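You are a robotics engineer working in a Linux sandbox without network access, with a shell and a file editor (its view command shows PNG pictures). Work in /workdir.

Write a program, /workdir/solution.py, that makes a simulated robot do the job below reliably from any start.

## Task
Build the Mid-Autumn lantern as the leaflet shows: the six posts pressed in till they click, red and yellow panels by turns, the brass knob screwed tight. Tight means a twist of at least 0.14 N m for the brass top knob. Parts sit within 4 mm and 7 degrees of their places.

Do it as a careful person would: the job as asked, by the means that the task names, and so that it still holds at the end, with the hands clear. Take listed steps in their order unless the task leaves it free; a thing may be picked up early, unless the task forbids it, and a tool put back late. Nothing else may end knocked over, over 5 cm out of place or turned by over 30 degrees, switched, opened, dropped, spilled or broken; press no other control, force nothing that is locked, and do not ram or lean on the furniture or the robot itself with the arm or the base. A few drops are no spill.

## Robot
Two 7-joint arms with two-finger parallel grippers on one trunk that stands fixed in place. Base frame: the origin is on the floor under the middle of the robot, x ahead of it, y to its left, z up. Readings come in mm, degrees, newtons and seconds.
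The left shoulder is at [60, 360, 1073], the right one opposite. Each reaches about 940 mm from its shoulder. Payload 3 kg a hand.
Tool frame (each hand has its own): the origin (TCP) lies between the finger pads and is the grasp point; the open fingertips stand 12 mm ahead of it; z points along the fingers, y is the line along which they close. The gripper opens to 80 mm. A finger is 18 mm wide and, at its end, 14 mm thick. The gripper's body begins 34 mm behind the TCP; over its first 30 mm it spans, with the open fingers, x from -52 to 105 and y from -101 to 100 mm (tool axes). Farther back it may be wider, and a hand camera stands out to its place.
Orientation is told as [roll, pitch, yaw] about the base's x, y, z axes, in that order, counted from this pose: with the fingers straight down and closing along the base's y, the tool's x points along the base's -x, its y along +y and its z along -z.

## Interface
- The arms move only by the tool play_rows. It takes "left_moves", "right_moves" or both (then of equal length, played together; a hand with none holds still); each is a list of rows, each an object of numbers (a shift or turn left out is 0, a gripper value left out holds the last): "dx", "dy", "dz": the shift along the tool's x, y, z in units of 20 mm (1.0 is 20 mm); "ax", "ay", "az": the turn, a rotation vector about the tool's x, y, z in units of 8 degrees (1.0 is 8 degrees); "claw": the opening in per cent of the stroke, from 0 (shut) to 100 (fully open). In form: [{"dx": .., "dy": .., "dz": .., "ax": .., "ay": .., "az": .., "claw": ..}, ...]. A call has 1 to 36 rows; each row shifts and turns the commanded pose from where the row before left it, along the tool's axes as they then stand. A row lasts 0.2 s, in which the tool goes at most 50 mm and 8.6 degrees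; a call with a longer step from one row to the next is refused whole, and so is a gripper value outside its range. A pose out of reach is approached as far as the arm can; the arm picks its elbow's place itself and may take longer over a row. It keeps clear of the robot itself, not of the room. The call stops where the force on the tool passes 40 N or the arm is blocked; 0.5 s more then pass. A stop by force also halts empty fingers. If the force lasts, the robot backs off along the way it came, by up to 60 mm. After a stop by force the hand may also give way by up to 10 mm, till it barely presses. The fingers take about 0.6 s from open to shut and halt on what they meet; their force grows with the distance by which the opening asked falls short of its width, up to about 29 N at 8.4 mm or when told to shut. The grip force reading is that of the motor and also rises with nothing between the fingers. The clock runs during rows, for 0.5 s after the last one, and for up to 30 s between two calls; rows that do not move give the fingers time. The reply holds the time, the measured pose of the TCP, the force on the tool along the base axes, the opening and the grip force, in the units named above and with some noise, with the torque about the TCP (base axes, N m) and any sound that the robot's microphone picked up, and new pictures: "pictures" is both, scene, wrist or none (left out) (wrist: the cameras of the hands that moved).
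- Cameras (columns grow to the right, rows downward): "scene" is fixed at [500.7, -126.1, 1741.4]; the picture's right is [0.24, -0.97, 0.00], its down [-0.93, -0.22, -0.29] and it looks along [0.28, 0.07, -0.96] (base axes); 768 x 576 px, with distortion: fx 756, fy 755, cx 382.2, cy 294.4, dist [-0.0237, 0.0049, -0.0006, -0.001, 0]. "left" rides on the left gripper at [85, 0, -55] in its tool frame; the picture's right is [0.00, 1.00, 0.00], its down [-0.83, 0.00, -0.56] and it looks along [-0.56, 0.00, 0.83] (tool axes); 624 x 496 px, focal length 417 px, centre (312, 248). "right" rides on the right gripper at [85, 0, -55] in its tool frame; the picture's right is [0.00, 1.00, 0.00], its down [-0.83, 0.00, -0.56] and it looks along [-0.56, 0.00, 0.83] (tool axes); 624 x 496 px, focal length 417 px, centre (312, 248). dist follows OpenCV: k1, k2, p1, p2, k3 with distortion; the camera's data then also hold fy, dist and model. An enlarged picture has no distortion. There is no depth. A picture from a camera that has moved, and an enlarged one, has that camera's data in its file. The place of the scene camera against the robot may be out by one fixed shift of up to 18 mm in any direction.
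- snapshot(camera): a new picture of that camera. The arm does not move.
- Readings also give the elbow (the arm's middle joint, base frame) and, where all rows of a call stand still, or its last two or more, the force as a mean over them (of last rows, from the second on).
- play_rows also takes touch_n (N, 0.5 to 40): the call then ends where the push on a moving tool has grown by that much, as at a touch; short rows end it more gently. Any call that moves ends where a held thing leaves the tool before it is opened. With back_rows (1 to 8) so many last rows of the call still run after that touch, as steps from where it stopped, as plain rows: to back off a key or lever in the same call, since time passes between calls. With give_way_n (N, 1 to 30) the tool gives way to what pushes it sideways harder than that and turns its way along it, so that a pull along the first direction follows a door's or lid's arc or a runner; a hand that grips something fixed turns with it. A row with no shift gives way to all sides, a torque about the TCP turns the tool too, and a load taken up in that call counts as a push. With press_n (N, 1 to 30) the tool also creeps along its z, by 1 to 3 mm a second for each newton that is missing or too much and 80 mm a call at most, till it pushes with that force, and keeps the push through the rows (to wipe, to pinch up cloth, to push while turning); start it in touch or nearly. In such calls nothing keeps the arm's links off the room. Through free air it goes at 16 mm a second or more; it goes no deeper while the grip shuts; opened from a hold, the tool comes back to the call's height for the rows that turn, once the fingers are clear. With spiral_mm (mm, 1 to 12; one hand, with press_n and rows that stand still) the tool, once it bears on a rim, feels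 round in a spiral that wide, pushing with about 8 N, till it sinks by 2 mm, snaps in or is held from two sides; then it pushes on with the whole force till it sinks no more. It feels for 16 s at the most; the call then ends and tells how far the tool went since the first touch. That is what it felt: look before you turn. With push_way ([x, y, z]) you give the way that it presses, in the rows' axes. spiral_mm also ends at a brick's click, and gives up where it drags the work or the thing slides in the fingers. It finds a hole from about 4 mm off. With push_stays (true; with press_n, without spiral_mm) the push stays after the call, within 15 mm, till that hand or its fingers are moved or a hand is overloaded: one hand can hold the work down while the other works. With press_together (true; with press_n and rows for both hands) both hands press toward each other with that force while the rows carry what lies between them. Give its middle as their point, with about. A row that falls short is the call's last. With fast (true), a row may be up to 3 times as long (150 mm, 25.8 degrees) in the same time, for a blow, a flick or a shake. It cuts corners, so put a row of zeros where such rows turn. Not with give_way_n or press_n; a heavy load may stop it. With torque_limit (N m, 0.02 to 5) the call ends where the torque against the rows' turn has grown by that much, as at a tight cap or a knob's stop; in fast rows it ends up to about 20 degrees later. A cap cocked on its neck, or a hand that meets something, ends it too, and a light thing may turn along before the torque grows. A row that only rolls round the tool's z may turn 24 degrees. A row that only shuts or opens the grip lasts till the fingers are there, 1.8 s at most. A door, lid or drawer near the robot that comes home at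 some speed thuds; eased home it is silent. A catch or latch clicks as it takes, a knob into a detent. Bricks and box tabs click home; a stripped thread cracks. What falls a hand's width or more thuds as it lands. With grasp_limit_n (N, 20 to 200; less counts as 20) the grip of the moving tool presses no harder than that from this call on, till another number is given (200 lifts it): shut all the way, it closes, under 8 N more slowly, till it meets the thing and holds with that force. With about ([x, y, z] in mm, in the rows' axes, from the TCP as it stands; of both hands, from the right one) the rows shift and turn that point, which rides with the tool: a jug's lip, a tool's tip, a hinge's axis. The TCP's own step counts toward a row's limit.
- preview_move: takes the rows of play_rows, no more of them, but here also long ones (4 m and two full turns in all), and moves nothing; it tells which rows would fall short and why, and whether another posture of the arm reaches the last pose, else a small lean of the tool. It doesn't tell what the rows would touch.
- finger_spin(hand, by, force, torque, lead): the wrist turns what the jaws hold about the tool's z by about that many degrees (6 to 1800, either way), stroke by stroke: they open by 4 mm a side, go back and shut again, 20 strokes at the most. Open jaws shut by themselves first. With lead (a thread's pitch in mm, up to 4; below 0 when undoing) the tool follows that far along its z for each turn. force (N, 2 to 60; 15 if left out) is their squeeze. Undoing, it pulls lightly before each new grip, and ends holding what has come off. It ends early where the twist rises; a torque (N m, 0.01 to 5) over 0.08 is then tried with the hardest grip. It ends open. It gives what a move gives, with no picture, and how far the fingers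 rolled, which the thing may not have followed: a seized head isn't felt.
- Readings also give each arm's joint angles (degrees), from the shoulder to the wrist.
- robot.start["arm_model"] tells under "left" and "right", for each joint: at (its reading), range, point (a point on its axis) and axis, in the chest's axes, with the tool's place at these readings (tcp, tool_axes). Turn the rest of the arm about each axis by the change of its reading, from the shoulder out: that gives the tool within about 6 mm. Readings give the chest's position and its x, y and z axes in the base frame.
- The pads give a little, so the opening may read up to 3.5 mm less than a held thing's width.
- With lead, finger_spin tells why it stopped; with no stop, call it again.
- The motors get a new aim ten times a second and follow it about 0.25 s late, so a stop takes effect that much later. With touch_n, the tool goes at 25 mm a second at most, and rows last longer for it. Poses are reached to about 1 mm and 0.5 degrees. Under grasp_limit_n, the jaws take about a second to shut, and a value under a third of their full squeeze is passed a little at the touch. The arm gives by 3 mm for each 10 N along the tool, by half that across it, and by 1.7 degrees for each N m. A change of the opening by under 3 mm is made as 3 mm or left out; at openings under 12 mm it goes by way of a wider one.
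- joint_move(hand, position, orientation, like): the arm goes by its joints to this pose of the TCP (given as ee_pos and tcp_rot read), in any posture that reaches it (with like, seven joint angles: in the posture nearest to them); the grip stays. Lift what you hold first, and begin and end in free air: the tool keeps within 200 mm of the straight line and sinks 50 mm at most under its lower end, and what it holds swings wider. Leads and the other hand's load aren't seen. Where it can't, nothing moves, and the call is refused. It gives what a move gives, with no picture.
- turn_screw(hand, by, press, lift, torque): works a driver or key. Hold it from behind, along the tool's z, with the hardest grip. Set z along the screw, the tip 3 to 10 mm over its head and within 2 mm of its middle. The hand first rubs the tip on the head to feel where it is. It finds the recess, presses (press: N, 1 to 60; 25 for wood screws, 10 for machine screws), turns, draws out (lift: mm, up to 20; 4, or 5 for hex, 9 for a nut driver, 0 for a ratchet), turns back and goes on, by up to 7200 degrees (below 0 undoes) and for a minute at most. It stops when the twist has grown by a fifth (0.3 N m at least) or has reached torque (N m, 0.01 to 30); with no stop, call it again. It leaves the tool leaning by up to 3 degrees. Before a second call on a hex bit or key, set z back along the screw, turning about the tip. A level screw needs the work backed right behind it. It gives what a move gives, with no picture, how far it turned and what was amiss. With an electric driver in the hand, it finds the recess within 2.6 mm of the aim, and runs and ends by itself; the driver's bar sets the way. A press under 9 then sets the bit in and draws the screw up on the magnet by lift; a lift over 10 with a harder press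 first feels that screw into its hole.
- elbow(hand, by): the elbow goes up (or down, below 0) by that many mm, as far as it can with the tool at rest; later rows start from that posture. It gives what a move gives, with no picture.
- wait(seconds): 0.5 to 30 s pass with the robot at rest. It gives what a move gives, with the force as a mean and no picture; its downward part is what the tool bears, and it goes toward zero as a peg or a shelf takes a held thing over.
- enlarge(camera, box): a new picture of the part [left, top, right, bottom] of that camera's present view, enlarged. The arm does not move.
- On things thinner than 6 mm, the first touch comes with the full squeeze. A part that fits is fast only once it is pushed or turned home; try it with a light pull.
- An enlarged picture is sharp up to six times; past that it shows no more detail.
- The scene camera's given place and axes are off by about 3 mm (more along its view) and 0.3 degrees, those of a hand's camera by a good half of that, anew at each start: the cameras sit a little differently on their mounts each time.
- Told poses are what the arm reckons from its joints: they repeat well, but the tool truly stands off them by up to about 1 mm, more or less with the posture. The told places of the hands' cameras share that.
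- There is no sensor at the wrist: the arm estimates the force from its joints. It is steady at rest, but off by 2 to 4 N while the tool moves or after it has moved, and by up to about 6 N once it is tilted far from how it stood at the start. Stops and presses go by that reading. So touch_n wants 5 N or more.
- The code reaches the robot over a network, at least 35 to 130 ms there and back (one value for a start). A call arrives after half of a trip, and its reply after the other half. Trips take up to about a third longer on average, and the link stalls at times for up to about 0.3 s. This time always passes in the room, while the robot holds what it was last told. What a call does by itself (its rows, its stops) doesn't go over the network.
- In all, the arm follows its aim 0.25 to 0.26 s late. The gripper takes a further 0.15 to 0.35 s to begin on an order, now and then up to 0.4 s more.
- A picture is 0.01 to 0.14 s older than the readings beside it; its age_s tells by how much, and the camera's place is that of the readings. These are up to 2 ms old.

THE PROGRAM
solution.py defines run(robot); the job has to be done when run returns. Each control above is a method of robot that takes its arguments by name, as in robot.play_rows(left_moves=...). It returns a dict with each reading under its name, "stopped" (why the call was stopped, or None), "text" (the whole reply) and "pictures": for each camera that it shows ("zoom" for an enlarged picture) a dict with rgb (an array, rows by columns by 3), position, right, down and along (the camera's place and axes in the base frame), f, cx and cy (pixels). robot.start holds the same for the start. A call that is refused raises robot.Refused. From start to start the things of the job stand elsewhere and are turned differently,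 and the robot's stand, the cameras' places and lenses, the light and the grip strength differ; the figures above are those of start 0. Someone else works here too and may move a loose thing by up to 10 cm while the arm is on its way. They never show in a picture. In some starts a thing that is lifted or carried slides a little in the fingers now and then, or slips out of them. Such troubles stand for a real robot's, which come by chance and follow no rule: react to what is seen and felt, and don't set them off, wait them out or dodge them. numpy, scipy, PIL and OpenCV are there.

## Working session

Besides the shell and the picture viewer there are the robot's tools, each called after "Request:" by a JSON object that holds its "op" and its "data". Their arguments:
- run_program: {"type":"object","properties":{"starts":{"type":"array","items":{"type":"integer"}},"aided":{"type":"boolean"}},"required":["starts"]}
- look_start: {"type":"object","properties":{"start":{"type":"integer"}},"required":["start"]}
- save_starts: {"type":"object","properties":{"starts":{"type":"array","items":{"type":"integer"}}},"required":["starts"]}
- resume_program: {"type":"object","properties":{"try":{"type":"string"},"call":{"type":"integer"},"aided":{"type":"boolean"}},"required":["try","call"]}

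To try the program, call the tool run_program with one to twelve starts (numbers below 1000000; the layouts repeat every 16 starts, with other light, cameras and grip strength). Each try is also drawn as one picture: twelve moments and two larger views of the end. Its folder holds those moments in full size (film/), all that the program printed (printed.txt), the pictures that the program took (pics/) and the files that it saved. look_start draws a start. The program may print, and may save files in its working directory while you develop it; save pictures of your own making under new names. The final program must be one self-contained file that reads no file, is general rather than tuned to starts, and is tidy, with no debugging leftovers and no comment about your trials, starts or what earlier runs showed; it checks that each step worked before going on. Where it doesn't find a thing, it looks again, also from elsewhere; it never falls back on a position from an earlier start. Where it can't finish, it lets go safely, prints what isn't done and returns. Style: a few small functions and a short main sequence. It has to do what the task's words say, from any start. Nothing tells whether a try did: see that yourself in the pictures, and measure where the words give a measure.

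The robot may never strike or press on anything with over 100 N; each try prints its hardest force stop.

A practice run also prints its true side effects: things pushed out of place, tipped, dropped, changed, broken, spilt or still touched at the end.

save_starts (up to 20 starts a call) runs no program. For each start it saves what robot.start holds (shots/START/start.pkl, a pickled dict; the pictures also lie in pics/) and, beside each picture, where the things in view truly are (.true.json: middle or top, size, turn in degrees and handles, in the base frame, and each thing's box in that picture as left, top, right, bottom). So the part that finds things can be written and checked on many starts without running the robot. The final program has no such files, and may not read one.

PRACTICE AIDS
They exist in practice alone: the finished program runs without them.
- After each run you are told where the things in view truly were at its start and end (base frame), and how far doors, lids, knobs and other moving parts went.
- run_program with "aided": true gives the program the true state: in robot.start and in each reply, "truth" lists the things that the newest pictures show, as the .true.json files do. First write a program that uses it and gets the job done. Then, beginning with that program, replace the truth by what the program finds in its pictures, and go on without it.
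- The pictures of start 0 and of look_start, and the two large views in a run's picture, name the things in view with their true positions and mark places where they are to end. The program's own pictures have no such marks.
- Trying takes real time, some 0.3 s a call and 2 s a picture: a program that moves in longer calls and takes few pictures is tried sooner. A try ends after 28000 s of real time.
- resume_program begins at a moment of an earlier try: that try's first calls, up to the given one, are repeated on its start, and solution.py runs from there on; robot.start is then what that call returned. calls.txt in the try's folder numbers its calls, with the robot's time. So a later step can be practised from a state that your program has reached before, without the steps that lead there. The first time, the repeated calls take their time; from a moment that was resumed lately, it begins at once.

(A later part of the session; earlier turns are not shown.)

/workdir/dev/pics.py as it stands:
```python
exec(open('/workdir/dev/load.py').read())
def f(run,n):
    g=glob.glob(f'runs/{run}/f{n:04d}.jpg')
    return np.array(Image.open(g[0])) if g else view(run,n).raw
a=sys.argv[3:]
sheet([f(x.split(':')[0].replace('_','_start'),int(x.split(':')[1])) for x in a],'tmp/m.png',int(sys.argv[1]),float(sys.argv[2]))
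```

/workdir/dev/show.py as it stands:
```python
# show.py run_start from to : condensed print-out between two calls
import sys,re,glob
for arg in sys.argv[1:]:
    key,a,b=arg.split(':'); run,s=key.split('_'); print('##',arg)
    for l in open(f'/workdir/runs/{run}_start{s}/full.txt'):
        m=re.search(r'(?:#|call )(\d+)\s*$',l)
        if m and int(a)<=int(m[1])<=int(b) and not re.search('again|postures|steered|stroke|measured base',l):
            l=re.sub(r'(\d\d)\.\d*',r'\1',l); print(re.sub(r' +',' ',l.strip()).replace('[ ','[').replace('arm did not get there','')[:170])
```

Request:
{"op": "run_program", "data": {"starts": [92,93,94,95,96,97,98,99,100,101,102,103]}}

```text
start 92: the program ran to its end; ended at 740 s after 380 calls; force stops 0; side effects: lan panel5 is still touched; picture: runs/049_start92/film.png
truly, at the start (base frame, mm): lantern base middle [797.0, 20.0, 822.0], turned -89.0 degrees; red silk panel middle [601.0, -121.0, 790.0], turned -2.0 degrees; yellow silk panel middle [597.0, -233.0, 790.0], turned -2.0 degrees; red silk panel middle [600.0, -157.0, 790.0], turned -2.0 degrees; shadow drum middle [628.0, 359.0, 759.0], turned 5.0 degrees; yellow silk panel middle [595.0, -271.0, 790.0], turned -2.0 degrees; red silk panel middle [599.0, -195.0, 790.0], turned -2.0 degrees; yellow silk panel middle [594.0, -311.0, 790.0], turned -2.0 degrees; green lantern roof middle [805.0, 245.0, 741.0], turned -90.0 degrees; electric candle middle [784.0, 406.0, 762.0], turned 96.0 degrees; six-sided top frame middle [626.0, 141.0, 727.0], turned -97.0 degrees; bamboo post middle [747.0, -154.0, 797.0], turned 9.0 degrees; bamboo post middle [753.0, -195.0, 797.0], turned 9.0 degrees; bamboo post middle [759.0, -237.0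, 797.0], turned 9.0 degrees; bamboo post middle [766.0, -278.0, 797.0], turned 9.0 degrees; bamboo post middle [772.0, -320.0, 797.0], turned 9.0 degrees
truly, at the end (base frame, mm): lantern base middle [643.0, -1.0, 822.0], turned -74.0 degrees; red silk panel middle [602.0, -121.0, 790.0], turned -2.0 degrees; yellow silk panel middle [597.0, -232.0, 790.0], turned -2.0 degrees; red silk panel middle [600.0, -156.0, 790.0], turned -2.0 degrees; shadow drum middle [643.0, -2.0, 797.0], turned -28.0 degrees; yellow silk panel middle [595.0, -270.0, 790.0], turned -2.0 degrees; red silk panel middle [698.0, 23.0, 922.0], turned -74.0 degrees; yellow silk panel middle [594.0, -310.0, 790.0], turned -2.0 degrees; green lantern roof middle [805.0, 245.0, 741.0], turned -90.0 degrees; six-sided top frame middle [631.0, 181.0, 727.0], turned -120.0 degrees; bamboo post middle [662.0, -67.0, 802.0], turned -16.0 degrees; bamboo post middle [596.0, -50.0, 802.0], turned -59.0 degrees; bamboo post middle [578.0, 15.0, 802.0], turned -59.0 degrees; bamboo post middle [625.0, 64.0, 802.0], turned -59.0 degrees; bamboo post middle [691.0, 48.0, 802.0], turned -29.0 degrees; bamboo post middle [709.0, -18.0, 802.0], turned -29.0 degrees
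Could not put on the drum: the left arm did not get there: stopped in row 4 (left hand): the held thing left the tool; the command call 56
py", line 1346, in put_on
    seat_part(bench, name, route, carrier, seat, finish)
    ~~~~~~~~~^^^^^^^^^^^^^^^^^^^^^^^^^^^^^^^^^^^^^^^^^^^
  File "solution.py", line 1327, in seat_part
    pose = raised(steer(bench, hand, name, bench.where(carrier) @ seat @ place(*nudge), entry), release)
                  ~~~~~^^^^^^^^^^^^^^^^^^^^^^^^^^^^^^^^^^^^^^^^^^^^^^^^^^^^^^^^^^^^^^^^^^^^^^^
  File "solution.py", line 1313, in steer
    print("   steered", error @ goal[:2, :2])
                        ^^^^^
UnboundLocalError: cannot access local variable 'error' where it is not associated with a value

start 93: the program ran to its end; ended at 1591 s after 815 calls; force stops 0; side effects: none; picture: runs/049_start93/film.png
truly, at the start (base frame, mm): lantern base middle [819.0, -35.0, 822.0], turned -88.0 degrees; red silk panel middle [658.0, -117.0, 790.0], turned 3.0 degrees; yellow silk panel middle [664.0, -229.0, 790.0], turned 3.0 degrees; red silk panel middle [660.0, -153.0, 790.0], turned 3.0 degrees; shadow drum middle [723.0, 336.0, 759.0], turned 1.0 degrees; yellow silk panel middle [665.0, -267.0, 790.0], turned 3.0 degrees; red silk panel middle [662.0, -191.0, 790.0], turned 3.0 degrees; yellow silk panel middle [667.0, -307.0, 790.0], turned 3.0 degrees; green lantern roof middle [805.0, 195.0, 741.0], turned -90.0 degrees; electric candle middle [668.0, 238.0, 762.0], turned -3.0 degrees; six-sided top frame middle [637.0, 107.0, 727.0], turned -98.0 degrees; bamboo post middle [768.0, -162.0, 797.0], turned 1.0 degrees; bamboo post middle [769.0, -204.0, 797.0], turned 1.0 degrees; bamboo post middle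 [769.0, -246.0, 797.0], turned 1.0 degrees; bamboo post middle [770.0, -288.0, 797.0], turned 1.0 degrees; bamboo post middle [771.0, -330.0, 797.0], turned 1.0 degrees
truly, at the end (base frame, mm): lantern base middle [633.0, 13.0, 822.0], turned -120.0 degrees; red silk panel middle [681.0, -14.0, 794.0], turned 60.0 degrees; yellow silk panel middle [634.0, -43.0, 794.0], turned 0.0 degrees; red silk panel middle [585.0, -15.0, 794.0], turned -60.0 degrees; shadow drum middle [632.0, 13.0, 797.0], turned -77.0 degrees; yellow silk panel middle [686.0, 45.0, 794.0], turned 120.0 degrees; red silk panel middle [632.0, 75.0, 794.0], turned 0.0 degrees; yellow silk panel middle [578.0, 43.0, 794.0], turned 60.0 degrees; green lantern roof middle [633.0, 12.0, 891.0], turned -155.0 degrees; six-sided top frame middle [633.0, 14.0, 863.0], turned 120.0 degrees; bamboo post middle [599.0, -46.0, 802.0], turned -57.0 degrees; bamboo post middle [565.0, 12.0, 802.0], turned -104.0 degrees; bamboo post middle [599.0, 71.0, 802.0], turned -117.0 degrees; bamboo post middle [667.0, 72.0, 802.0], turned -105.0 degrees; bamboo post middle [701.0, 13.0, 802.0], turned -75.0 degrees; bamboo post middle [667.0, -46.0, 802.0], turned -75.0 degrees
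Could not slide in panel 4: the panel is not where it should be. call 386
Could not slide in panel 6: the fingers met something on the way down. call 493
The lantern is built. call 815

start 94: the program ran to its end; ended at 1345 s after 701 calls; force stops 0; side effects: none; picture: runs/049_start94/film.png
truly, at the start (base frame, mm): lantern base middle [802.0, -133.0, 822.0], turned -77.0 degrees; red silk panel middle [647.0, -321.0, 790.0], turned 24.0 degrees; yellow silk panel middle [692.0, -423.0, 790.0], turned 24.0 degrees; red silk panel middle [661.0, -353.0, 790.0], turned 24.0 degrees; shadow drum middle [717.0, 260.0, 759.0], turned -53.0 degrees; yellow silk panel middle [708.0, -457.0, 790.0], turned 24.0 degrees; red silk panel middle [677.0, -388.0, 790.0], turned 24.0 degrees; yellow silk panel middle [724.0, -494.0, 790.0], turned 24.0 degrees; green lantern roof middle [794.0, 113.0, 741.0], turned -89.0 degrees; electric candle middle [603.0, 127.0, 762.0], turned -150.0 degrees; six-sided top frame middle [617.0, -48.0, 727.0], turned 86.0 degrees; bamboo post middle [834.0, -278.0, 797.0], turned -1.0 degrees; bamboo post middle [834.0, -320.0, 797.0], turned -1.0 degrees; bamboo post middle [833.0, -362.0, 797.0], turned -1.0 degrees; bamboo post middle [832.0, -404.0, 797.0], turned -1.0 degrees; bamboo post middle [832.0, -446.0, 797.0], turned -1.0 degrees
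truly, at the end (base frame, mm): lantern base middle [632.0, -101.0, 822.0], turned 48.0 degrees; red silk panel middle [591.0, -64.0, 794.0], turned -132.0 degrees; yellow silk panel middle [573.0, -121.0, 794.0], turned 108.0 degrees; red silk panel middle [622.0, -155.0, 794.0], turned 168.0 degrees; shadow drum middle [632.0, -101.0, 797.0], turned -38.0 degrees; yellow silk panel middle [679.0, -142.0, 794.0], turned -132.0 degrees; red silk panel middle [685.0, -83.0, 794.0], turned 108.0 degrees; yellow silk panel middle [643.0, -47.0, 794.0], turned 168.0 degrees; green lantern roof middle [632.0, -100.0, 891.0], turned 22.0 degrees; electric candle middle [633.0, -101.0, 778.0], turned 48.0 degrees; six-sided top frame middle [632.0, -100.0, 863.0], turned -12.0 degrees; bamboo post middle [699.0, -115.0, 802.0], turned -175.0 degrees; bamboo post middle [654.0, -165.0, 802.0], turned 80.0 degrees; bamboo post middle [587.0, -152.0, 802.0], turned 80.0 degrees; bamboo post middle [566.0, -87.0, 802.0], turned 110.0 degrees; black lead middle [632.0, 412.0, 723.0]
The lantern is built. call 701

start 95: the program ran to its end; ended at 1223 s after 692 calls; force stops 0; side effects: none; picture: runs/049_start95/film.png
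truly, at the start (base frame, mm): lantern base middle [792.0, -46.0, 822.0], turned -85.0 degrees; red silk panel middle [684.0, -181.0, 790.0], turned -11.0 degrees; yellow silk panel middle [662.0, -290.0, 790.0], turned -11.0 degrees; red silk panel middle [677.0, -216.0, 790.0], turned -11.0 degrees; shadow drum middle [701.0, 400.0, 759.0], turned 46.0 degrees; yellow silk panel middle [655.0, -328.0, 790.0], turned -11.0 degrees; red silk panel middle [670.0, -253.0, 790.0], turned -11.0 degrees; yellow silk panel middle [647.0, -367.0, 790.0], turned -11.0 degrees; green lantern roof middle [805.0, 195.0, 741.0], turned -90.0 degrees; electric candle middle [593.0, 334.0, 762.0], turned -112.0 degrees; six-sided top frame middle [608.0, 165.0, 727.0], turned -165.0 degrees; bamboo post middle [848.0, -177.0, 797.0], turned 5.0 degrees; bamboo post middle [851.0, -218.0, 797.0], turned 5.0 degrees; bamboo post middle [855.0, -260.0, 797.0], turned 5.0 degrees; bamboo post middle [858.0, -302.0, 797.0], turned 5.0 degrees; bamboo post middle [862.0, -344.0, 797.0], turned 5.0 degrees
truly, at the end (base frame, mm): lantern base middle [632.0, -53.0, 822.0], turned 168.0 degrees; red silk panel middle [620.0, -107.0, 794.0], turned 168.0 degrees; green lantern roof middle [631.0, -53.0, 891.0], turned 136.0 degrees; six-sided top frame middle [631.0, -53.0, 863.0], turned -132.0 degrees; bamboo post middle [652.0, -118.0, 802.0], turned 167.0 degrees; brass top knob middle [632.0, -53.0, 928.0], turned -17.0 degrees; toffee middle [612.0, -540.0, 728.0], turned -90.0 degrees; black lead middle [632.0, 512.0, 723.0]; nougat middle [696.0, -540.0, 728.0], turned -90.0 degrees; black plug middle [721.0, 466.0, 726.0], turned -90.0 degrees; panel rack middle [666.0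, -270.0, 736.0], turned -102.0 degrees; black plug middle [720.0, 558.0, 725.0], turned -90.0 degrees
Could not press in post 1: the base is not where it should be. call 148
The lantern is built. call 692

start 96: the program ran to its end; ended at 2028 s after 1002 calls; force stops 1, the hardest at 43 N; side effects: none; picture: runs/049_start96/film.png
truly, at the start (base frame, mm): lantern base middle [824.0, -41.0, 822.0], turned -94.0 degrees; red silk panel middle [626.0, -97.0, 790.0], turned 9.0 degrees; yellow silk panel middle [644.0, -207.0, 790.0], turned 9.0 degrees; red silk panel middle [632.0, -132.0, 790.0], turned 9.0 degrees; shadow drum middle [664.0, 267.0, 759.0], turned 13.0 degrees; yellow silk panel middle [650.0, -244.0, 790.0], turned 9.0 degrees; red silk panel middle [638.0, -169.0, 790.0], turned 9.0 degrees; yellow silk panel middle [657.0, -284.0, 790.0], turned 9.0 degrees; green lantern roof middle [805.0, 195.0, 741.0], turned -90.0 degrees; electric candle middle [674.0, 192.0, 762.0], turned 8.0 degrees; six-sided top frame middle [655.0, 75.0, 727.0], turned -90.0 degrees; bamboo post middle [755.0, -202.0, 797.0], turned 3.0 degrees; bamboo post middle [757.0, -244.0, 797.0], turned 3.0 degrees; bamboo post middle [759.0, -286.0, 797.0], turned 3.0 degrees; bamboo post middle [761.0, -328.0, 797.0], turned 3.0 degrees; bamboo post middle [763.0, -370.0, 797.0], turned 3.0 degrees
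truly, at the end (base frame, mm): lantern base middle [632.0, 39.0, 822.0], turned 120.0 degrees; red silk panel middle [632.0, -23.0, 794.0], turned 180.0 degrees; yellow silk panel middle [680.0, 12.0, 794.0], turned -120.0 degrees; red silk panel middle [578.0, 70.0, 794.0], turned -120.0 degrees; shadow drum middle [633.0, 40.0, 797.0], turned -46.0 degrees; red silk panel middle [680.0, 67.0, 794.0], turned -60.0 degrees; yellow silk panel middle [632.0, 94.0, 794.0], turned 0.0 degrees; green lantern roof middle [632.0, 40.0, 891.0], turned 7.0 degrees; six-sided top frame middle [633.0, 40.0, 863.0], turned 60.0 degrees; bamboo post middle [564.0, 39.0, 802.0], turned -166.0 degrees; bamboo post middle [599.0, 98.0, 802.0], turned -166.0 degrees; bamboo post middle [667.0, 98.0, 802.0], turned -166.0 degrees; bamboo post middle [700.0, 39.0, 802.0], turned -166.0 degrees; bamboo post middle [666.0, -20.0, 802.0], turned -165.0 degrees; bamboo post middle [598.0, -20.0, 802.0], turned -91.0 degrees; brass top knob middle [632.0, 39.0, 928.0], turned 73.0 degrees
Could not slide in panel 3: the fingers met something on the way down. call 366
Could not slide in panel 4: the panel is not where it should be. call 444
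Could not slide in panel 5: the panel is not where it should be. call 524
Could not slide in panel 6: it is not between the fingers. call 651
Could not slide in panel 6: the right arm did not get there: stopped in row 3 (right hand): the force on the tool passed its limit call 711
The lantern is built. call 1002

start 97: the program ran to its end; ended at 1415 s after 738 calls; force stops 0; side effects: none; picture: runs/049_start97/film.png
truly, at the start (base frame, mm): lantern base middle [814.0, -40.0, 822.0], turned -92.0 degrees; red silk panel middle [684.0, -170.0, 790.0], turned 6.0 degrees; yellow silk panel middle [696.0, -281.0, 790.0], turned 6.0 degrees; red silk panel middle [688.0, -205.0, 790.0], turned 6.0 degrees; shadow drum middle [609.0, 240.0, 759.0], turned 25.0 degrees; yellow silk panel middle [700.0, -319.0, 790.0], turned 6.0 degrees; red silk panel middle [692.0, -243.0, 790.0], turned 6.0 degrees; yellow silk panel middle [704.0, -359.0, 790.0], turned 6.0 degrees; green lantern roof middle [805.0, 195.0, 741.0], turned -90.0 degrees; electric candle middle [686.0, 281.0, 762.0], turned 160.0 degrees; six-sided top frame middle [632.0, 75.0, 727.0], turned -88.0 degrees; bamboo post middle [851.0, -194.0, 797.0], turned -4.0 degrees; bamboo post middle [848.0, -236.0, 797.0], turned -4.0 degrees; bamboo post middle [844.0, -277.0, 797.0], turned -4.0 degrees; bamboo post middle [841.0, -319.0, 797.0], turned -4.0 degrees; bamboo post middle [838.0, -361.0, 797.0], turned -4.0 degrees
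truly, at the end (base frame, mm): lantern base middle [634.0, -45.0, 822.0], turned 48.0 degrees; yellow silk panel middle [681.0, -86.0, 794.0], turned 48.0 degrees; red silk panel middle [622.0, -106.0, 794.0], turned 168.0 degrees; shadow drum middle [634.0, -45.0, 797.0], turned -89.0 degrees; red silk panel middle [693.0, -24.0, 794.0], turned 108.0 degrees; green lantern roof middle [634.0, -45.0, 891.0], turned 20.0 degrees; six-sided top frame middle [634.0, -45.0, 863.0], turned -12.0 degrees; bamboo post middle [679.0, 6.0, 802.0], turned 138.0 degrees; bamboo post middle [701.0, -58.0, 802.0], turned 153.0 degrees; bamboo post middle [655.0, -109.0, 802.0], turned 78.0 degrees; bamboo post middle [589.0, -95.0, 802.0], turned 79.0 degrees; brass top knob middle [634.0, -45.0, 928.0], turned 167.0 degrees; toffee middle [612.0, -540.0, 728.0], turned -90.0 degrees; black lead middle [632.0, 512.0, 723.0]; nougat middle [696.0, -540.0, 728.0], turned -90.0 degrees; panel rack middle [694.0, -264.0, 736.0], turned -84.0 degrees
Could not screw the knob tight: it is not between the fingers. call 562
The lantern is built. call 738

start 98: the program ran to its end; ended at 1242 s after 683 calls; force stops 0; side effects: none; picture: runs/049_start98/film.png
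truly, at the start (base frame, mm): lantern base middle [812.0, -80.0, 822.0], turned -90.0 degrees; red silk panel middle [676.0, -186.0, 790.0], turned -21.0 degrees; yellow silk panel middle [635.0, -290.0, 790.0], turned -21.0 degrees; red silk panel middle [663.0, -219.0, 790.0], turned -21.0 degrees; shadow drum middle [757.0, 324.0, 759.0], turned -176.0 degrees; yellow silk panel middle [621.0, -325.0, 790.0], turned -21.0 degrees; red silk panel middle [649.0, -254.0, 790.0], turned -21.0 degrees; yellow silk panel middle [606.0, -363.0, 790.0], turned -21.0 degrees; green lantern roof middle [805.0, 145.0, 741.0], turned -90.0 degrees; electric candle middle [680.0, 253.0, 762.0], turned -50.0 degrees; six-sided top frame middle [616.0, 107.0, 727.0], turned -159.0 degrees; bamboo post middle [870.0, -220.0, 797.0], turned -6.0 degrees; bamboo post middle [866.0, -262.0, 797.0], turned -6.0 degrees; bamboo post middle [861.0, -304.0, 797.0], turned -6.0 degrees; bamboo post middle [857.0, -345.0, 797.0], turned -6.0 degrees; bamboo post middle [853.0, -387.0, 797.0], turned -6.0 degrees
truly, at the end (base frame, mm): lantern base middle [635.0, -54.0, 822.0], turned 84.0 degrees; yellow silk panel middle [598.0, -105.0, 794.0], turned 144.0 degrees; shadow drum middle [634.0, -54.0, 797.0], turned -125.0 degrees; red silk panel middle [661.0, -111.0, 794.0], turned -156.0 degrees; green lantern roof middle [634.0, -54.0, 891.0], turned 55.0 degrees; electric candle middle [635.0, -55.0, 778.0], turned -158.0 degrees; six-sided top frame middle [635.0, -54.0, 863.0], turned 144.0 degrees; bamboo post middle [690.0, -94.0, 802.0], turned 113.0 degrees; bamboo post middle [627.0, -121.0, 802.0], turned 114.0 degrees; bamboo post middle [573.0, -81.0, 802.0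], turned 69.0 degrees; brass top knob middle [635.0, -54.0, 928.0], turned 139.0 degrees; black lead middle [632.0, 462.0, 723.0]; toffee middle [612.0, -590.0, 728.0], turned -90.0 degrees; panel rack middle [644.0, -275.0, 736.0], turned -114.0 degrees; black plug middle [721.0, 416.0, 726.0], turned -90.0 degrees; black plug middle [720.0, 508.0, 725.0], turned -90.0 degrees
The lantern is built. call 683

start 99: the program ran to its end; ended at 1441 s after 744 calls; force stops 0; side effects: none; picture: runs/049_start99/film.png
truly, at the start (base frame, mm): lantern base middle [817.0, -45.0, 822.0], turned -87.0 degrees; red silk panel middle [727.0, -219.0, 790.0], turned -19.0 degrees; yellow silk panel middle [690.0, -325.0, 790.0], turned -19.0 degrees; red silk panel middle [715.0, -253.0, 790.0], turned -19.0 degrees; shadow drum middle [672.0, 384.0, 759.0], turned 96.0 degrees; yellow silk panel middle [678.0, -361.0, 790.0], turned -19.0 degrees; red silk panel middle [703.0, -289.0, 790.0], turned -19.0 degrees; yellow silk panel middle [665.0, -399.0, 790.0], turned -19.0 degrees; green lantern roof middle [805.0, 195.0, 741.0], turned -90.0 degrees; electric candle middle [596.0, 238.0, 762.0], turned -6.0 degrees; six-sided top frame middle [640.0, 90.0, 727.0], turned -80.0 degrees; bamboo post middle [863.0, -194.0, 797.0], turned -14.0 degrees; bamboo post middle [853.0, -235.0, 797.0], turned -14.0 degrees; bamboo post middle [842.0, -275.0, 797.0], turned -14.0 degrees; bamboo post middle [832.0, -316.0, 797.0], turned -14.0 degrees; bamboo post middle [822.0, -357.0, 797.0], turned -14.0 degrees
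truly, at the end (base frame, mm): lantern base middle [635.0, -102.0, 822.0], turned 13.0 degrees; red silk panel middle [621.0, -42.0, 794.0], turned -167.0 degrees; yellow silk panel middle [650.0, -163.0, 794.0], turned -167.0 degrees; shadow drum middle [636.0, -103.0, 797.0], turned -134.0 degrees; yellow silk panel middle [582.0, -86.0, 794.0], turned 73.0 degrees; red silk panel middle [595.0, -140.0, 794.0], turned 133.0 degrees; yellow silk panel middle [675.0, -64.0, 794.0], turned 133.0 degrees; green lantern roof middle [636.0, -102.0, 891.0], turned -13.0 degrees; electric candle middle [635.0, -103.0, 778.0], turned 142.0 degrees; six-sided top frame middle [636.0, -103.0, 863.0], turned 133.0 degrees; bamboo post middle [702.0, -87.0, 802.0], turned 163.0 degrees; bamboo post middle [682.0, -152.0, 802.0], turned 134.0 degrees; bamboo post middle [615.0, -167.0, 802.0], turned 28.0 degrees; bamboo post middle [569.0, -117.0, 802.0], turned 28.0 degrees; bamboo post middle [589.0, -52.0, 802.0], turned 58.0 degrees; brass top knob middle [635.0, -102.0, 928.0], turned -81.0 degrees
Could not put on the frame: the fingers met something on the way down. call 458
The lantern is built. call 744

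start 100: the program ran to its end; ended at 1427 s after 735 calls; force stops 0; side effects: none; picture: runs/049_start100/film.png
truly, at the start (base frame, mm): lantern base middle [815.0, -23.0, 822.0], turned -92.0 degrees; red silk panel middle [676.0, -141.0, 790.0], turned -19.0 degrees; yellow silk panel middle [640.0, -247.0, 790.0], turned -19.0 degrees; red silk panel middle [665.0, -175.0, 790.0], turned -19.0 degrees; shadow drum middle [655.0, 227.0, 759.0], turned -7.0 degrees; yellow silk panel middle [628.0, -283.0, 790.0], turned -19.0 degrees; red silk panel middle [653.0, -211.0, 790.0], turned -19.0 degrees; yellow silk panel middle [615.0, -321.0, 790.0], turned -19.0 degrees; green lantern roof middle [805.0, 195.0, 741.0], turned -90.0 degrees; electric candle middle [783.0, 384.0, 762.0], turned -22.0 degrees; six-sided top frame middle [628.0, 50.0, 727.0], turned 6.0 degrees; bamboo post middle [863.0, -195.0, 797.0], turned -11.0 degrees; bamboo post middle [855.0, -237.0, 797.0], turned -11.0 degrees; bamboo post middle [847.0, -278.0, 797.0], turned -11.0 degrees; bamboo post middle [839.0, -319.0, 797.0], turned -11.0 degrees; bamboo post middle [832.0, -360.0, 797.0], turned -11.0 degrees
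truly, at the end (base frame, mm): lantern base middle [635.0, -1.0, 822.0], turned -78.0 degrees; red silk panel middle [593.0, 46.0, 794.0], turned -138.0 degrees; yellow silk panel middle [651.0, 52.0, 794.0], turned -18.0 degrees; red silk panel middle [619.0, -53.0, 794.0], turned 162.0 degrees; shadow drum middle [634.0, -1.0, 797.0], turned 127.0 degrees; yellow silk panel middle [673.0, -41.0, 794.0], turned 42.0 degrees; red silk panel middle [689.0, 12.0, 794.0], turned 102.0 degrees; yellow silk panel middle [581.0, -13.0, 794.0], turned -78.0 degrees; green lantern roof middle [635.0, -1.0, 891.0], turned -87.0 degrees; electric candle middle [635.0, 0.0, 778.0], turned -52.0 degrees; six-sided top frame middle [635.0, 0.0, 863.0], turned 102.0 degrees; bamboo post middle [649.0, -67.0, 802.0], turned 12.0 degrees; bamboo post middle [585.0, -46.0, 802.0], turned 74.0 degrees; bamboo post middle [570.0, 20.0, 802.0], turned -46.0 degrees; bamboo post middle [700.0, -21.0, 802.0], turned -33.0 degrees; brass top knob middle [635.0, -1.0, 928.0], turned -164.0 degrees
Could not bring the base within reach: it is not between the fingers. call 113
The lantern is built. call 735

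start 101: the program ran to its end; ended at 1428 s after 757 calls; force stops 0; side effects: none; picture: runs/049_start101/film.png
truly, at the start (base frame, mm): lantern base middle [802.0, 35.0, 822.0], turned -86.0 degrees; red silk panel middle [636.0, -138.0, 790.0], turned 0.0 degrees; yellow silk panel middle [635.0, -250.0, 790.0], turned 0.0 degrees; red silk panel middle [635.0, -174.0, 790.0], turned 0.0 degrees; shadow drum middle [747.0, 374.0, 759.0], turned -13.0 degrees; yellow silk panel middle [635.0, -288.0, 790.0], turned 0.0 degrees; red silk panel middle [635.0, -212.0, 790.0], turned 0.0 degrees; yellow silk panel middle [635.0, -328.0, 790.0], turned 0.0 degrees; green lantern roof middle [805.0, 245.0, 741.0], turned -90.0 degrees; electric candle middle [632.0, 411.0, 762.0], turned -35.0 degrees; six-sided top frame middle [635.0, 139.0, 727.0], turned 92.0 degrees; bamboo post middle [750.0, -140.0, 797.0], turned 30.0 degrees; bamboo post middle [771.0, -176.0, 797.0], turned 30.0 degrees; bamboo post middle [792.0, -212.0, 797.0], turned 30.0 degrees; bamboo post middle [813.0, -249.0, 797.0], turned 30.0 degrees; bamboo post middle [834.0, -285.0, 797.0], turned 30.0 degrees
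truly, at the end (base frame, mm): lantern base middle [634.0, -12.0, 822.0], turned 25.0 degrees; yellow silk panel middle [579.0, -8.0, 794.0], turned 85.0 degrees; red silk panel middle [610.0, 38.0, 794.0], turned -155.0 degrees; green lantern roof middle [634.0, -12.0, 891.0], turned 15.0 degrees; six-sided top frame middle [634.0, -13.0, 863.0], turned 145.0 degrees; bamboo post middle [572.0, -40.0, 802.0], turned -122.0 degrees; bamboo post middle [578.0, 27.0, 802.0], turned 160.0 degrees; brass top knob middle [634.0, -12.0, 928.0], turned -108.0 degrees; toffee middle [612.0, -490.0, 728.0], turned -90.0 degrees; black lead middle [632.0, 562.0, 723.0]; nougat middle [696.0, -490.0, 728.0], turned -90.0 degrees; black plug middle [721.0, 516.0, 726.0], turned -90.0 degrees; panel rack middle [634.0, -235.0, 736.0], turned -91.0 degrees
Could not put on the roof: the left arm did not get there: stopped in row 4 (left hand): the held thing left the tool; the command call 489
The lantern is built. call 757

start 102: the program ran to its end; ended at 1259 s after 709 calls; force stops 0; side effects: none; picture: runs/049_start102/film.png
truly, at the start (base frame, mm): lantern base middle [818.0, -138.0, 822.0], turned -92.0 degrees; red silk panel middle [687.0, -274.0, 790.0], turned -18.0 degrees; yellow silk panel middle [653.0, -380.0, 790.0], turned -18.0 degrees; red silk panel middle [676.0, -308.0, 790.0], turned -18.0 degrees; shadow drum middle [612.0, 216.0, 759.0], turned 99.0 degrees; yellow silk panel middle [641.0, -416.0, 790.0], turned -18.0 degrees; red silk panel middle [664.0, -344.0, 790.0], turned -18.0 degrees; yellow silk panel middle [628.0, -454.0, 790.0], turned -18.0 degrees; green lantern roof middle [805.0, 95.0, 741.0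], turned -90.0 degrees; electric candle middle [618.0, 82.0, 762.0], turned 127.0 degrees; six-sided top frame middle [652.0, -44.0, 727.0], turned -90.0 degrees; bamboo post middle [792.0, -267.0, 797.0], turned 0.0 degrees; bamboo post middle [792.0, -309.0, 797.0], turned 0.0 degrees; bamboo post middle [792.0, -351.0, 797.0], turned 0.0 degrees; bamboo post middle [792.0, -393.0, 797.0], turned 0.0 degrees; bamboo post middle [792.0, -435.0, 797.0], turned 0.0 degrees
truly, at the end (base frame, mm): lantern base middle [636.0, -101.0, 822.0], turned -31.0 degrees; red silk panel middle [608.0, -149.0, 794.0], turned -31.0 degrees; yellow silk panel middle [663.0, -149.0, 794.0], turned 29.0 degrees; red silk panel middle [691.0, -101.0, 794.0], turned 89.0 degrees; green lantern roof middle [635.0, -101.0, 891.0], turned -65.0 degrees; six-sided top frame middle [635.0, -100.0, 863.0], turned -151.0 degrees; bamboo post middle [694.0, -136.0, 802.0], turned 44.0 degrees; bamboo post middle [635.0, -169.0, 802.0], turned 44.0 degrees; bamboo post middle [576.0, -134.0, 802.0], turned 44.0 degrees; brass top knob middle [636.0, -101.0, 928.0], turned -172.0 degrees; black lead middle [632.0, 412.0, 723.0]; panel rack middle [658.0, -362.0, 736.0], turned -109.0 degrees; toffee middle [612.0, -640.0, 728.0], turned -90.0 degrees; black plug middle [720.0, 458.0, 725.0], turned -90.0 degrees; yellow plug middle [723.0, 517.0, 726.0], turned -90.0 degrees; black plug middle [721.0, 366.0, 726.0], turned -90.0 degrees
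Could not slide in panel 2: the panel is not where it should be. call 344
The lantern is built. call 709

start 103: the program ran to its end; ended at 2114 s after 1054 calls; force stops 0; side effects: none; picture: runs/049_start103/film.png
truly, at the start (base frame, mm): lantern base middle [822.0, -95.0, 822.0], turned -85.0 degrees; red silk panel middle [667.0, -301.0, 790.0], turned 17.0 degrees; yellow silk panel middle [699.0, -408.0, 790.0], turned 17.0 degrees; red silk panel middle [677.0, -335.0, 790.0], turned 17.0 degrees; shadow drum middle [718.0, 284.0, 759.0], turned 148.0 degrees; yellow silk panel middle [710.0, -445.0, 790.0], turned 17.0 degrees; red silk panel middle [688.0, -372.0, 790.0], turned 17.0 degrees; yellow silk panel middle [721.0, -483.0, 790.0], turned 17.0 degrees; green lantern roof middle [805.0, 145.0, 741.0], turned -90.0 degrees; electric candle middle [586.0, 184.0, 762.0], turned 128.0 degrees; six-sided top frame middle [631.0, 47.0, 727.0], turned -86.0 degrees; bamboo post middle [841.0, -221.0, 797.0], turned 0.0 degrees; bamboo post middle [842.0, -263.0, 797.0], turned 0.0 degrees; bamboo post middle [842.0, -305.0, 797.0], turned 0.0 degrees; bamboo post middle [842.0, -347.0, 797.0], turned 0.0 degrees; bamboo post middle [843.0, -389.0, 797.0], turned 0.0 degrees
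truly, at the end (base frame, mm): lantern base middle [636.0, -79.0, 822.0], turned -74.0 degrees; red silk panel middle [624.0, -133.0, 794.0], turned -14.0 degrees; yellow silk panel middle [583.0, -95.0, 794.0], turned -74.0 degrees; red silk panel middle [596.0, -41.0, 794.0], turned 46.0 degrees; shadow drum middle [636.0, -79.0, 797.0], turned 66.0 degrees; yellow silk panel middle [648.0, -25.0, 794.0], turned -14.0 degrees; green lantern roof middle [635.0, -79.0, 891.0], turned -108.0 degrees; six-sided top frame middle [635.0, -79.0, 863.0], turned -74.0 degrees; bamboo post middle [655.0, -144.0, 802.0], turned 61.0 degrees; bamboo post middle [589.0, -128.0, 802.0], turned -42.0 degrees; bamboo post middle [570.0, -62.0, 802.0], turned -42.0 degrees; bamboo post middle [617.0, -13.0, 802.0], turned 47.0 degrees; bamboo post middle [683.0, -29.0, 802.0], turned 134.0 degrees; bamboo post middle [702.0, -95.0, 802.0], turned -12.0 degrees; brass top knob middle [636.0, -79.0, 928.0], turned -2.0 degrees; black lead middle [632.0, 462.0, 723.0]
Could not press in post 2: the right arm did not get there: stopped in row 11 (right hand): the held thing left the tool; the comm call 180
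Could not press in post 2: the base is not where it should be. call 252
Could not slide in panel 1: the right arm did not get there: stopped in row 4 (right hand): the held thing left the tool; the comm call 442
Could not screw the knob tight: the left arm did not get there: stopped in row 18 (left hand): the held thing left the tool; the c call 719
The lantern is built. call 1054
```

```bash
cd /workdir; cat dev/lg.sh; tail -22 runs/049_start92/full.txt | head -8; bash dev/lg.sh 049_92 368 380
```

```text
# lg.sh run_start from to
awk -v a=$2 -v b=$3 '$1+0>=a && $1+0<=b' /workdir/runs/${1/_/_start}/log.txt | sed -E 's/play_rows //; s/preview_move/pv/; s/\{\} //; s/([0-9]{2})\.[0-9]/\1/g; s/, / /g; s/ \[[0-9.]+s\]//' | cut -c1-${4:-190}
   steered [-0.01  0.01] #355
   short 1.4016287377672825 [0.6, 1.0, 0.2] #357
   pressed 12 [-0.7, -1.6, 18.8] snap #359
   measured base 0.93 [-0.58 -0.63  0.  ] #363
   measured post 5 0.9 [-0.01 -0.07  0.  ] #364
== 12 slide in panel 1 call 364 t 713.7 #364
plan panel 0 right [  9.5 117.5   0.   30.    3.2   8.    0.    0. ] [7.8, 3.6] [ 607.41 -196.54  849.5    -3.1    30.     -0.  ] [701.95   6.18 853.67 -74.22  30.     0.  ] #366
   measured panel 0 0.9 [0.59 2.52 0.  ] #368
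368 r enlarge 0 {'camera': 'right' 'box': [232 230 392 357]} ['stopped' '3.90 times; it has an f cx and cy of its own']
369 r 3 t718 [607 -196 956] [0.1 30 -3.1] F[0.4 1.8 0.8] w11 g0.1 q[1.5 29 14 93 2.6 86 18]  
370 r 5 {'touch_n': 12} t722 [607 -193 882] [0.1 30 -2.6] F[1.3 0.1 -0.3] w11 g0.1 q[2.5 35 13 95 1.4 78 17]  
371 r 4 {'touch_n': 6} t724 [607 -194 850] [0.1 30 -2.6] F[-0.1 0.4 0.4] w11 g0.0 q[2.8 38 13 95 0.9 75 17]  
372 r 3 t725 [607 -194 850] [0.0 30 -2.6] F[-0.1 0.0 0.4] w3.4 g33 q[2.9 38 13 95 0.9 75 17]  
373 r 4 t727 [608 -194 875] [0.1 30 -2.6] F[1.0 1.0 -0.5] w3.2 g34 q[2.6 35 13 95 1.4 78 17]  
374 r 26 t733 [702 6.2 1063] [0.4 30 -73] F[-0.9 0.4 -1.4] w3.2 g33 q[7.7 35 21 75 19 66 92]  
375 r 4 t734 [702 6.3 1008] [0.3 29 -74] F[1.2 1.0 -0.7] w3.2 g34 q[8.0 37 20 80 19 60 89]  
376 r enlarge 0 {'camera': 'right' 'box': [228 201 396 335]} ['stopped' '3.70 times; it has an f cx and cy of its own']
377 r enlarge 0 {'camera': 'right' 'box': [111 157 368 361]} ['stopped' '2.43 times; it has an f cx and cy of its own']
378 r 4 t736 [702 6.8 1008] [0.6 37 -74] F[0.9 1.8 -1.4] w3.2 g34 q[4.4 38 24 81 25 60 84]  
379 r 7 {'touch_n': 6} t738 [702 6.5 981] [0.6 37 -74] F[1.4 0.6 -0.4] w3.2 g34 q[4.7 39 23 82 26 57 83] stopped in row 2 (right hand): the force on the tool changed by as much as was asked;
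380 r 6 {'touch_n': 6} t739 [703 6.3 981] [0.5 37 -74] F[0.9 -0.5 -0.8] w3.2 g34 q[4.7 39 23 82 26 57 83] stopped in row 1 (right hand): the force on the tool changed by as much as was asked
```

```bash
cd /workdir && python dev/show.py 049_93:365:386 049_93:480:493 049_95:135:148 049_96:355:366 049_96:425:444 049_96:505:524 049_96:640:651 049_96:690:711 049_97:550:562 049_99:450:458 049_100:100:113 049_102:325:344 | cut -c1-200
```

```text
## 049_93:365:386
picked panel 2 3.2 [-1.35 -0.48 -0.55] #365
measured panel 2 1.0 [-0.12 -0.55 -0.12] #369
short 0.297652042714617 [0.1, -2.7, 1.5] #378
measured panel 2 0.98 [-0.07 -7.51 0. ] #382
== 15 slide in panel 4 call 382 t 694 #382
plan panel 3 right [9.5 117 0. 30 3.2 8. 0. 0. ] [7.7, 4.3] [652 -267 849 182 30 0. ] [638 70 853 167 30 0. ] #384
measured panel 3 0.22 [-2.39 2.86 0. ] #386
Could not slide in panel 4: the panel is not where it should be. call 386
## 049_93:480:493
short -0.5279237003558137 [-1.0, 0.9, 3.2] #480
measured panel 4 1.0 [0.99 -7.74 0. ] #484
== 17 slide in panel 6 call 484 t 896 #484
plan panel 5 right [12 117 0. 25 3.2 8. 0. 0. ] [8.5, 3.8] [648 -229 849 182 25 0. ] [670 -37 853 227 25 0. ] #486
measured panel 5 0.38 [-5.73 4.67 0. ] #489
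Could not slide in panel 6: the fingers met something on the way down. call 493
## 049_95:135:148
measured post 0 0.86 [-0.09 0.02 -0.77] #137
short 10 [1.2, 0.8, 0.4] #145
measured post 0 0.89 [-0.09 0.24 -0.44] #147
Could not press in post 1: the base is not where it should be. call 148
## 049_96:355:366
measured panel 1 0.98 [0.2 -7.34 0. ] #357
== 14 slide in panel 3 call 357 t 667 #357
plan panel 2 right [9.5 117 0. 30 3.2 8. 0. 0. ] [7.8, 4.3] [620 -135 849 190 30 0. ] [671 -6.02 853 229 30 0. ] #359
measured panel 2 0.32 [-8.75 2.74 0. ] #362
Could not slide in panel 3: the fingers met something on the way down. call 366
## 049_96:425:444
measured panel 2 1.0 [-0.04 0.13 -0.44] #428
short 0.9146305551251999 [-1.0, -1.2, 2.6] #436
measured panel 2 0.55 [0.11 -1.71 -0. ] #440
== 15 slide in panel 4 call 440 t 835 #440
plan panel 3 left [9.5 117 0. 30 3.2 8. 0. 0. ] [6.8, 4.4] [634 -209 849 -169 30 0. ] [581 71 853 -130 30 0. ] #442
measured panel 3 0.29 [-9.15 6.94 0. ] #444
Could not slide in panel 4: the panel is not where it should be. call 444
## 049_96:505:524
measured panel 3 1.0 [-0.56 -0.23 -1.51] #508
short 1.1534977652878524 [-2.3, 0.7, 3.9] #516
measured panel 3 0.92 [0.2 -1.65 0. ] #520
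== 16 slide in panel 5 call 520 t 989 #520
plan panel 4 right [12 117 0. 25 3.2 8. 0. 0. ] [8.4, 3.9] [638 -247 849 190 25 0. ] [610 -16 853 169 25 0. ] #522
measured panel 4 0.28 [-9.82 7.73 0. ] #524
Could not slide in panel 5: the panel is not where it should be. call 524
## 049_96:640:651
measured panel 4 0.98 [0.17 -7.83 0. ] #641
== 17 slide in panel 6 call 641 t 1269 #641
plan panel 5 right [12 117 0. 25 3.2 8. 0. 0. ] [8.4, 2.8] [645 -284 849 190 25 0. ] [692 47 853 -70 25 0. ] #645
measured panel 5 0.69 [-11 2.15 0. ] #647
picked panel 5 0.0 [1.22 -0.19 0.01] #651
Could not slide in panel 6: it is not between the fingers. call 651
## 049_96:690:711
located panel 5 0.68 [651 -255 787] tilt 3 heading -87 #699
plan panel 5 right [9.5 117 0. 30 3.2 8. 0. 0. ] [7.0, 2.5] [642 -259 847 187 30 -3.16] [691 50 853 -70 30 0. ] #701
measured panel 5 0.7 [0.36 -0.31 0. ] #703
picked panel 5 3.4 [-0.25 -0.85 -0.1 ] #707
Could not slide in panel 6: the right : stopped in row 3 (right hand): the force on the tool passed its limit call 711
## 049_97:550:562
located knob 0.81 [621 242 732] tilt 0 heading 0 #551
plan knob left [0 16 0 0 21 16 0 0] [11, 10] [621 242 736 -166 0. 0. ] [632 -42 934 -16 0. 0. ] #556
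measured knob 1.0 [-0.12 0.16 0. ] #558
picked knob 0.0 [-0.6 -0.03 -0.1 ] #562
Could not screw the knob tight: it is not between the fingers. call 562
## 049_99:450:458
measured panel 5 0.98 [-0.01 -7.39 0. ] #450
== 18 put on the frame call 450 t 850 #450
plan frame right [34 13 0. 0. 6.2 14 0. 0. ] [10, 11] [596 90 733 180 0. 0. ] [660 -78 870 39 0. 0. ] #452
measured frame 0.97 [0.76 -1.55 0. ] #454
Could not put on the frame: the fingers met something on the way down. call 458
## 049_100:100:113
located knob 0.73 [620 -67 731 ] tilt 90 heading -66 #106
plan knob left [-3.5 9.5 0. -90 21 14 0. 0. ] [10, 11] [619 -64 734 -66 0. 0. ] [610 370 734 -120 0. 0. ] #108
picked knob 0.0 [0.79 -0.92 0.9 ] #113
Could not bring the base within reach: it is not between the fingers. call 113
## 049_102:325:344
short 0.5946141947143815 [-2.0, 0.0, 2.6] #327
measured panel 0 0.98 [-0.06 -7.52 0. ] #331
== 13 slide in panel 2 call 331 t 586 #331
plan panel 1 right [9.5 117 0. 30 3.2 8. 0. 0. ] [8.0, 3.8] [676 -267 849 162 30 0. ] [579 -118 853 -81 30 0. ] #333
measured panel 1 1.0 [-2.87 -0.66 0. ] #335
picked panel 1 3.3 [0.72 -0.07 -0.51] #339
measured panel 1 0.59 [-0.21 -2.19 2.73] #344
Could not slide in panel 2: the panel is not where it should be. call 344
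```

```bash
cd /workdir && grep -B3 -A3 "#376" runs/049_start92/full.txt | cut -c1-200; python dev/pics.py 4 0.75 049_92:376 049_92:377 049_93:386 049_93:489 049_95:138 049_95:148 049_96:362 049_96:647 049_102:344 049_97:558 049_99:454 049_96:703
```

```text
plan panel 0 right [  9.5 117.5   0.   30.    3.2   8.    0.    0. ] [7.8, 3.6] [ 607.41 -196.54  849.5    -3.1    30.     -0.  ] [701.95   6.18 853.67 -74.22  30.     0.  ] #366
   measured panel 0 0.9 [0.59 2.52 0.  ] #368
picked panel 0 3.4 [-0.75  0.28  0.84] #372
   measured panel 0 0.7 [ 16.84  -1.14 -10.61] #376
   measured base 1.0 [ 0.12 -0.18  0.  ] #377
py", line 1346, in put_on
    seat_part(bench, name, route, carrier, seat, finish)
```

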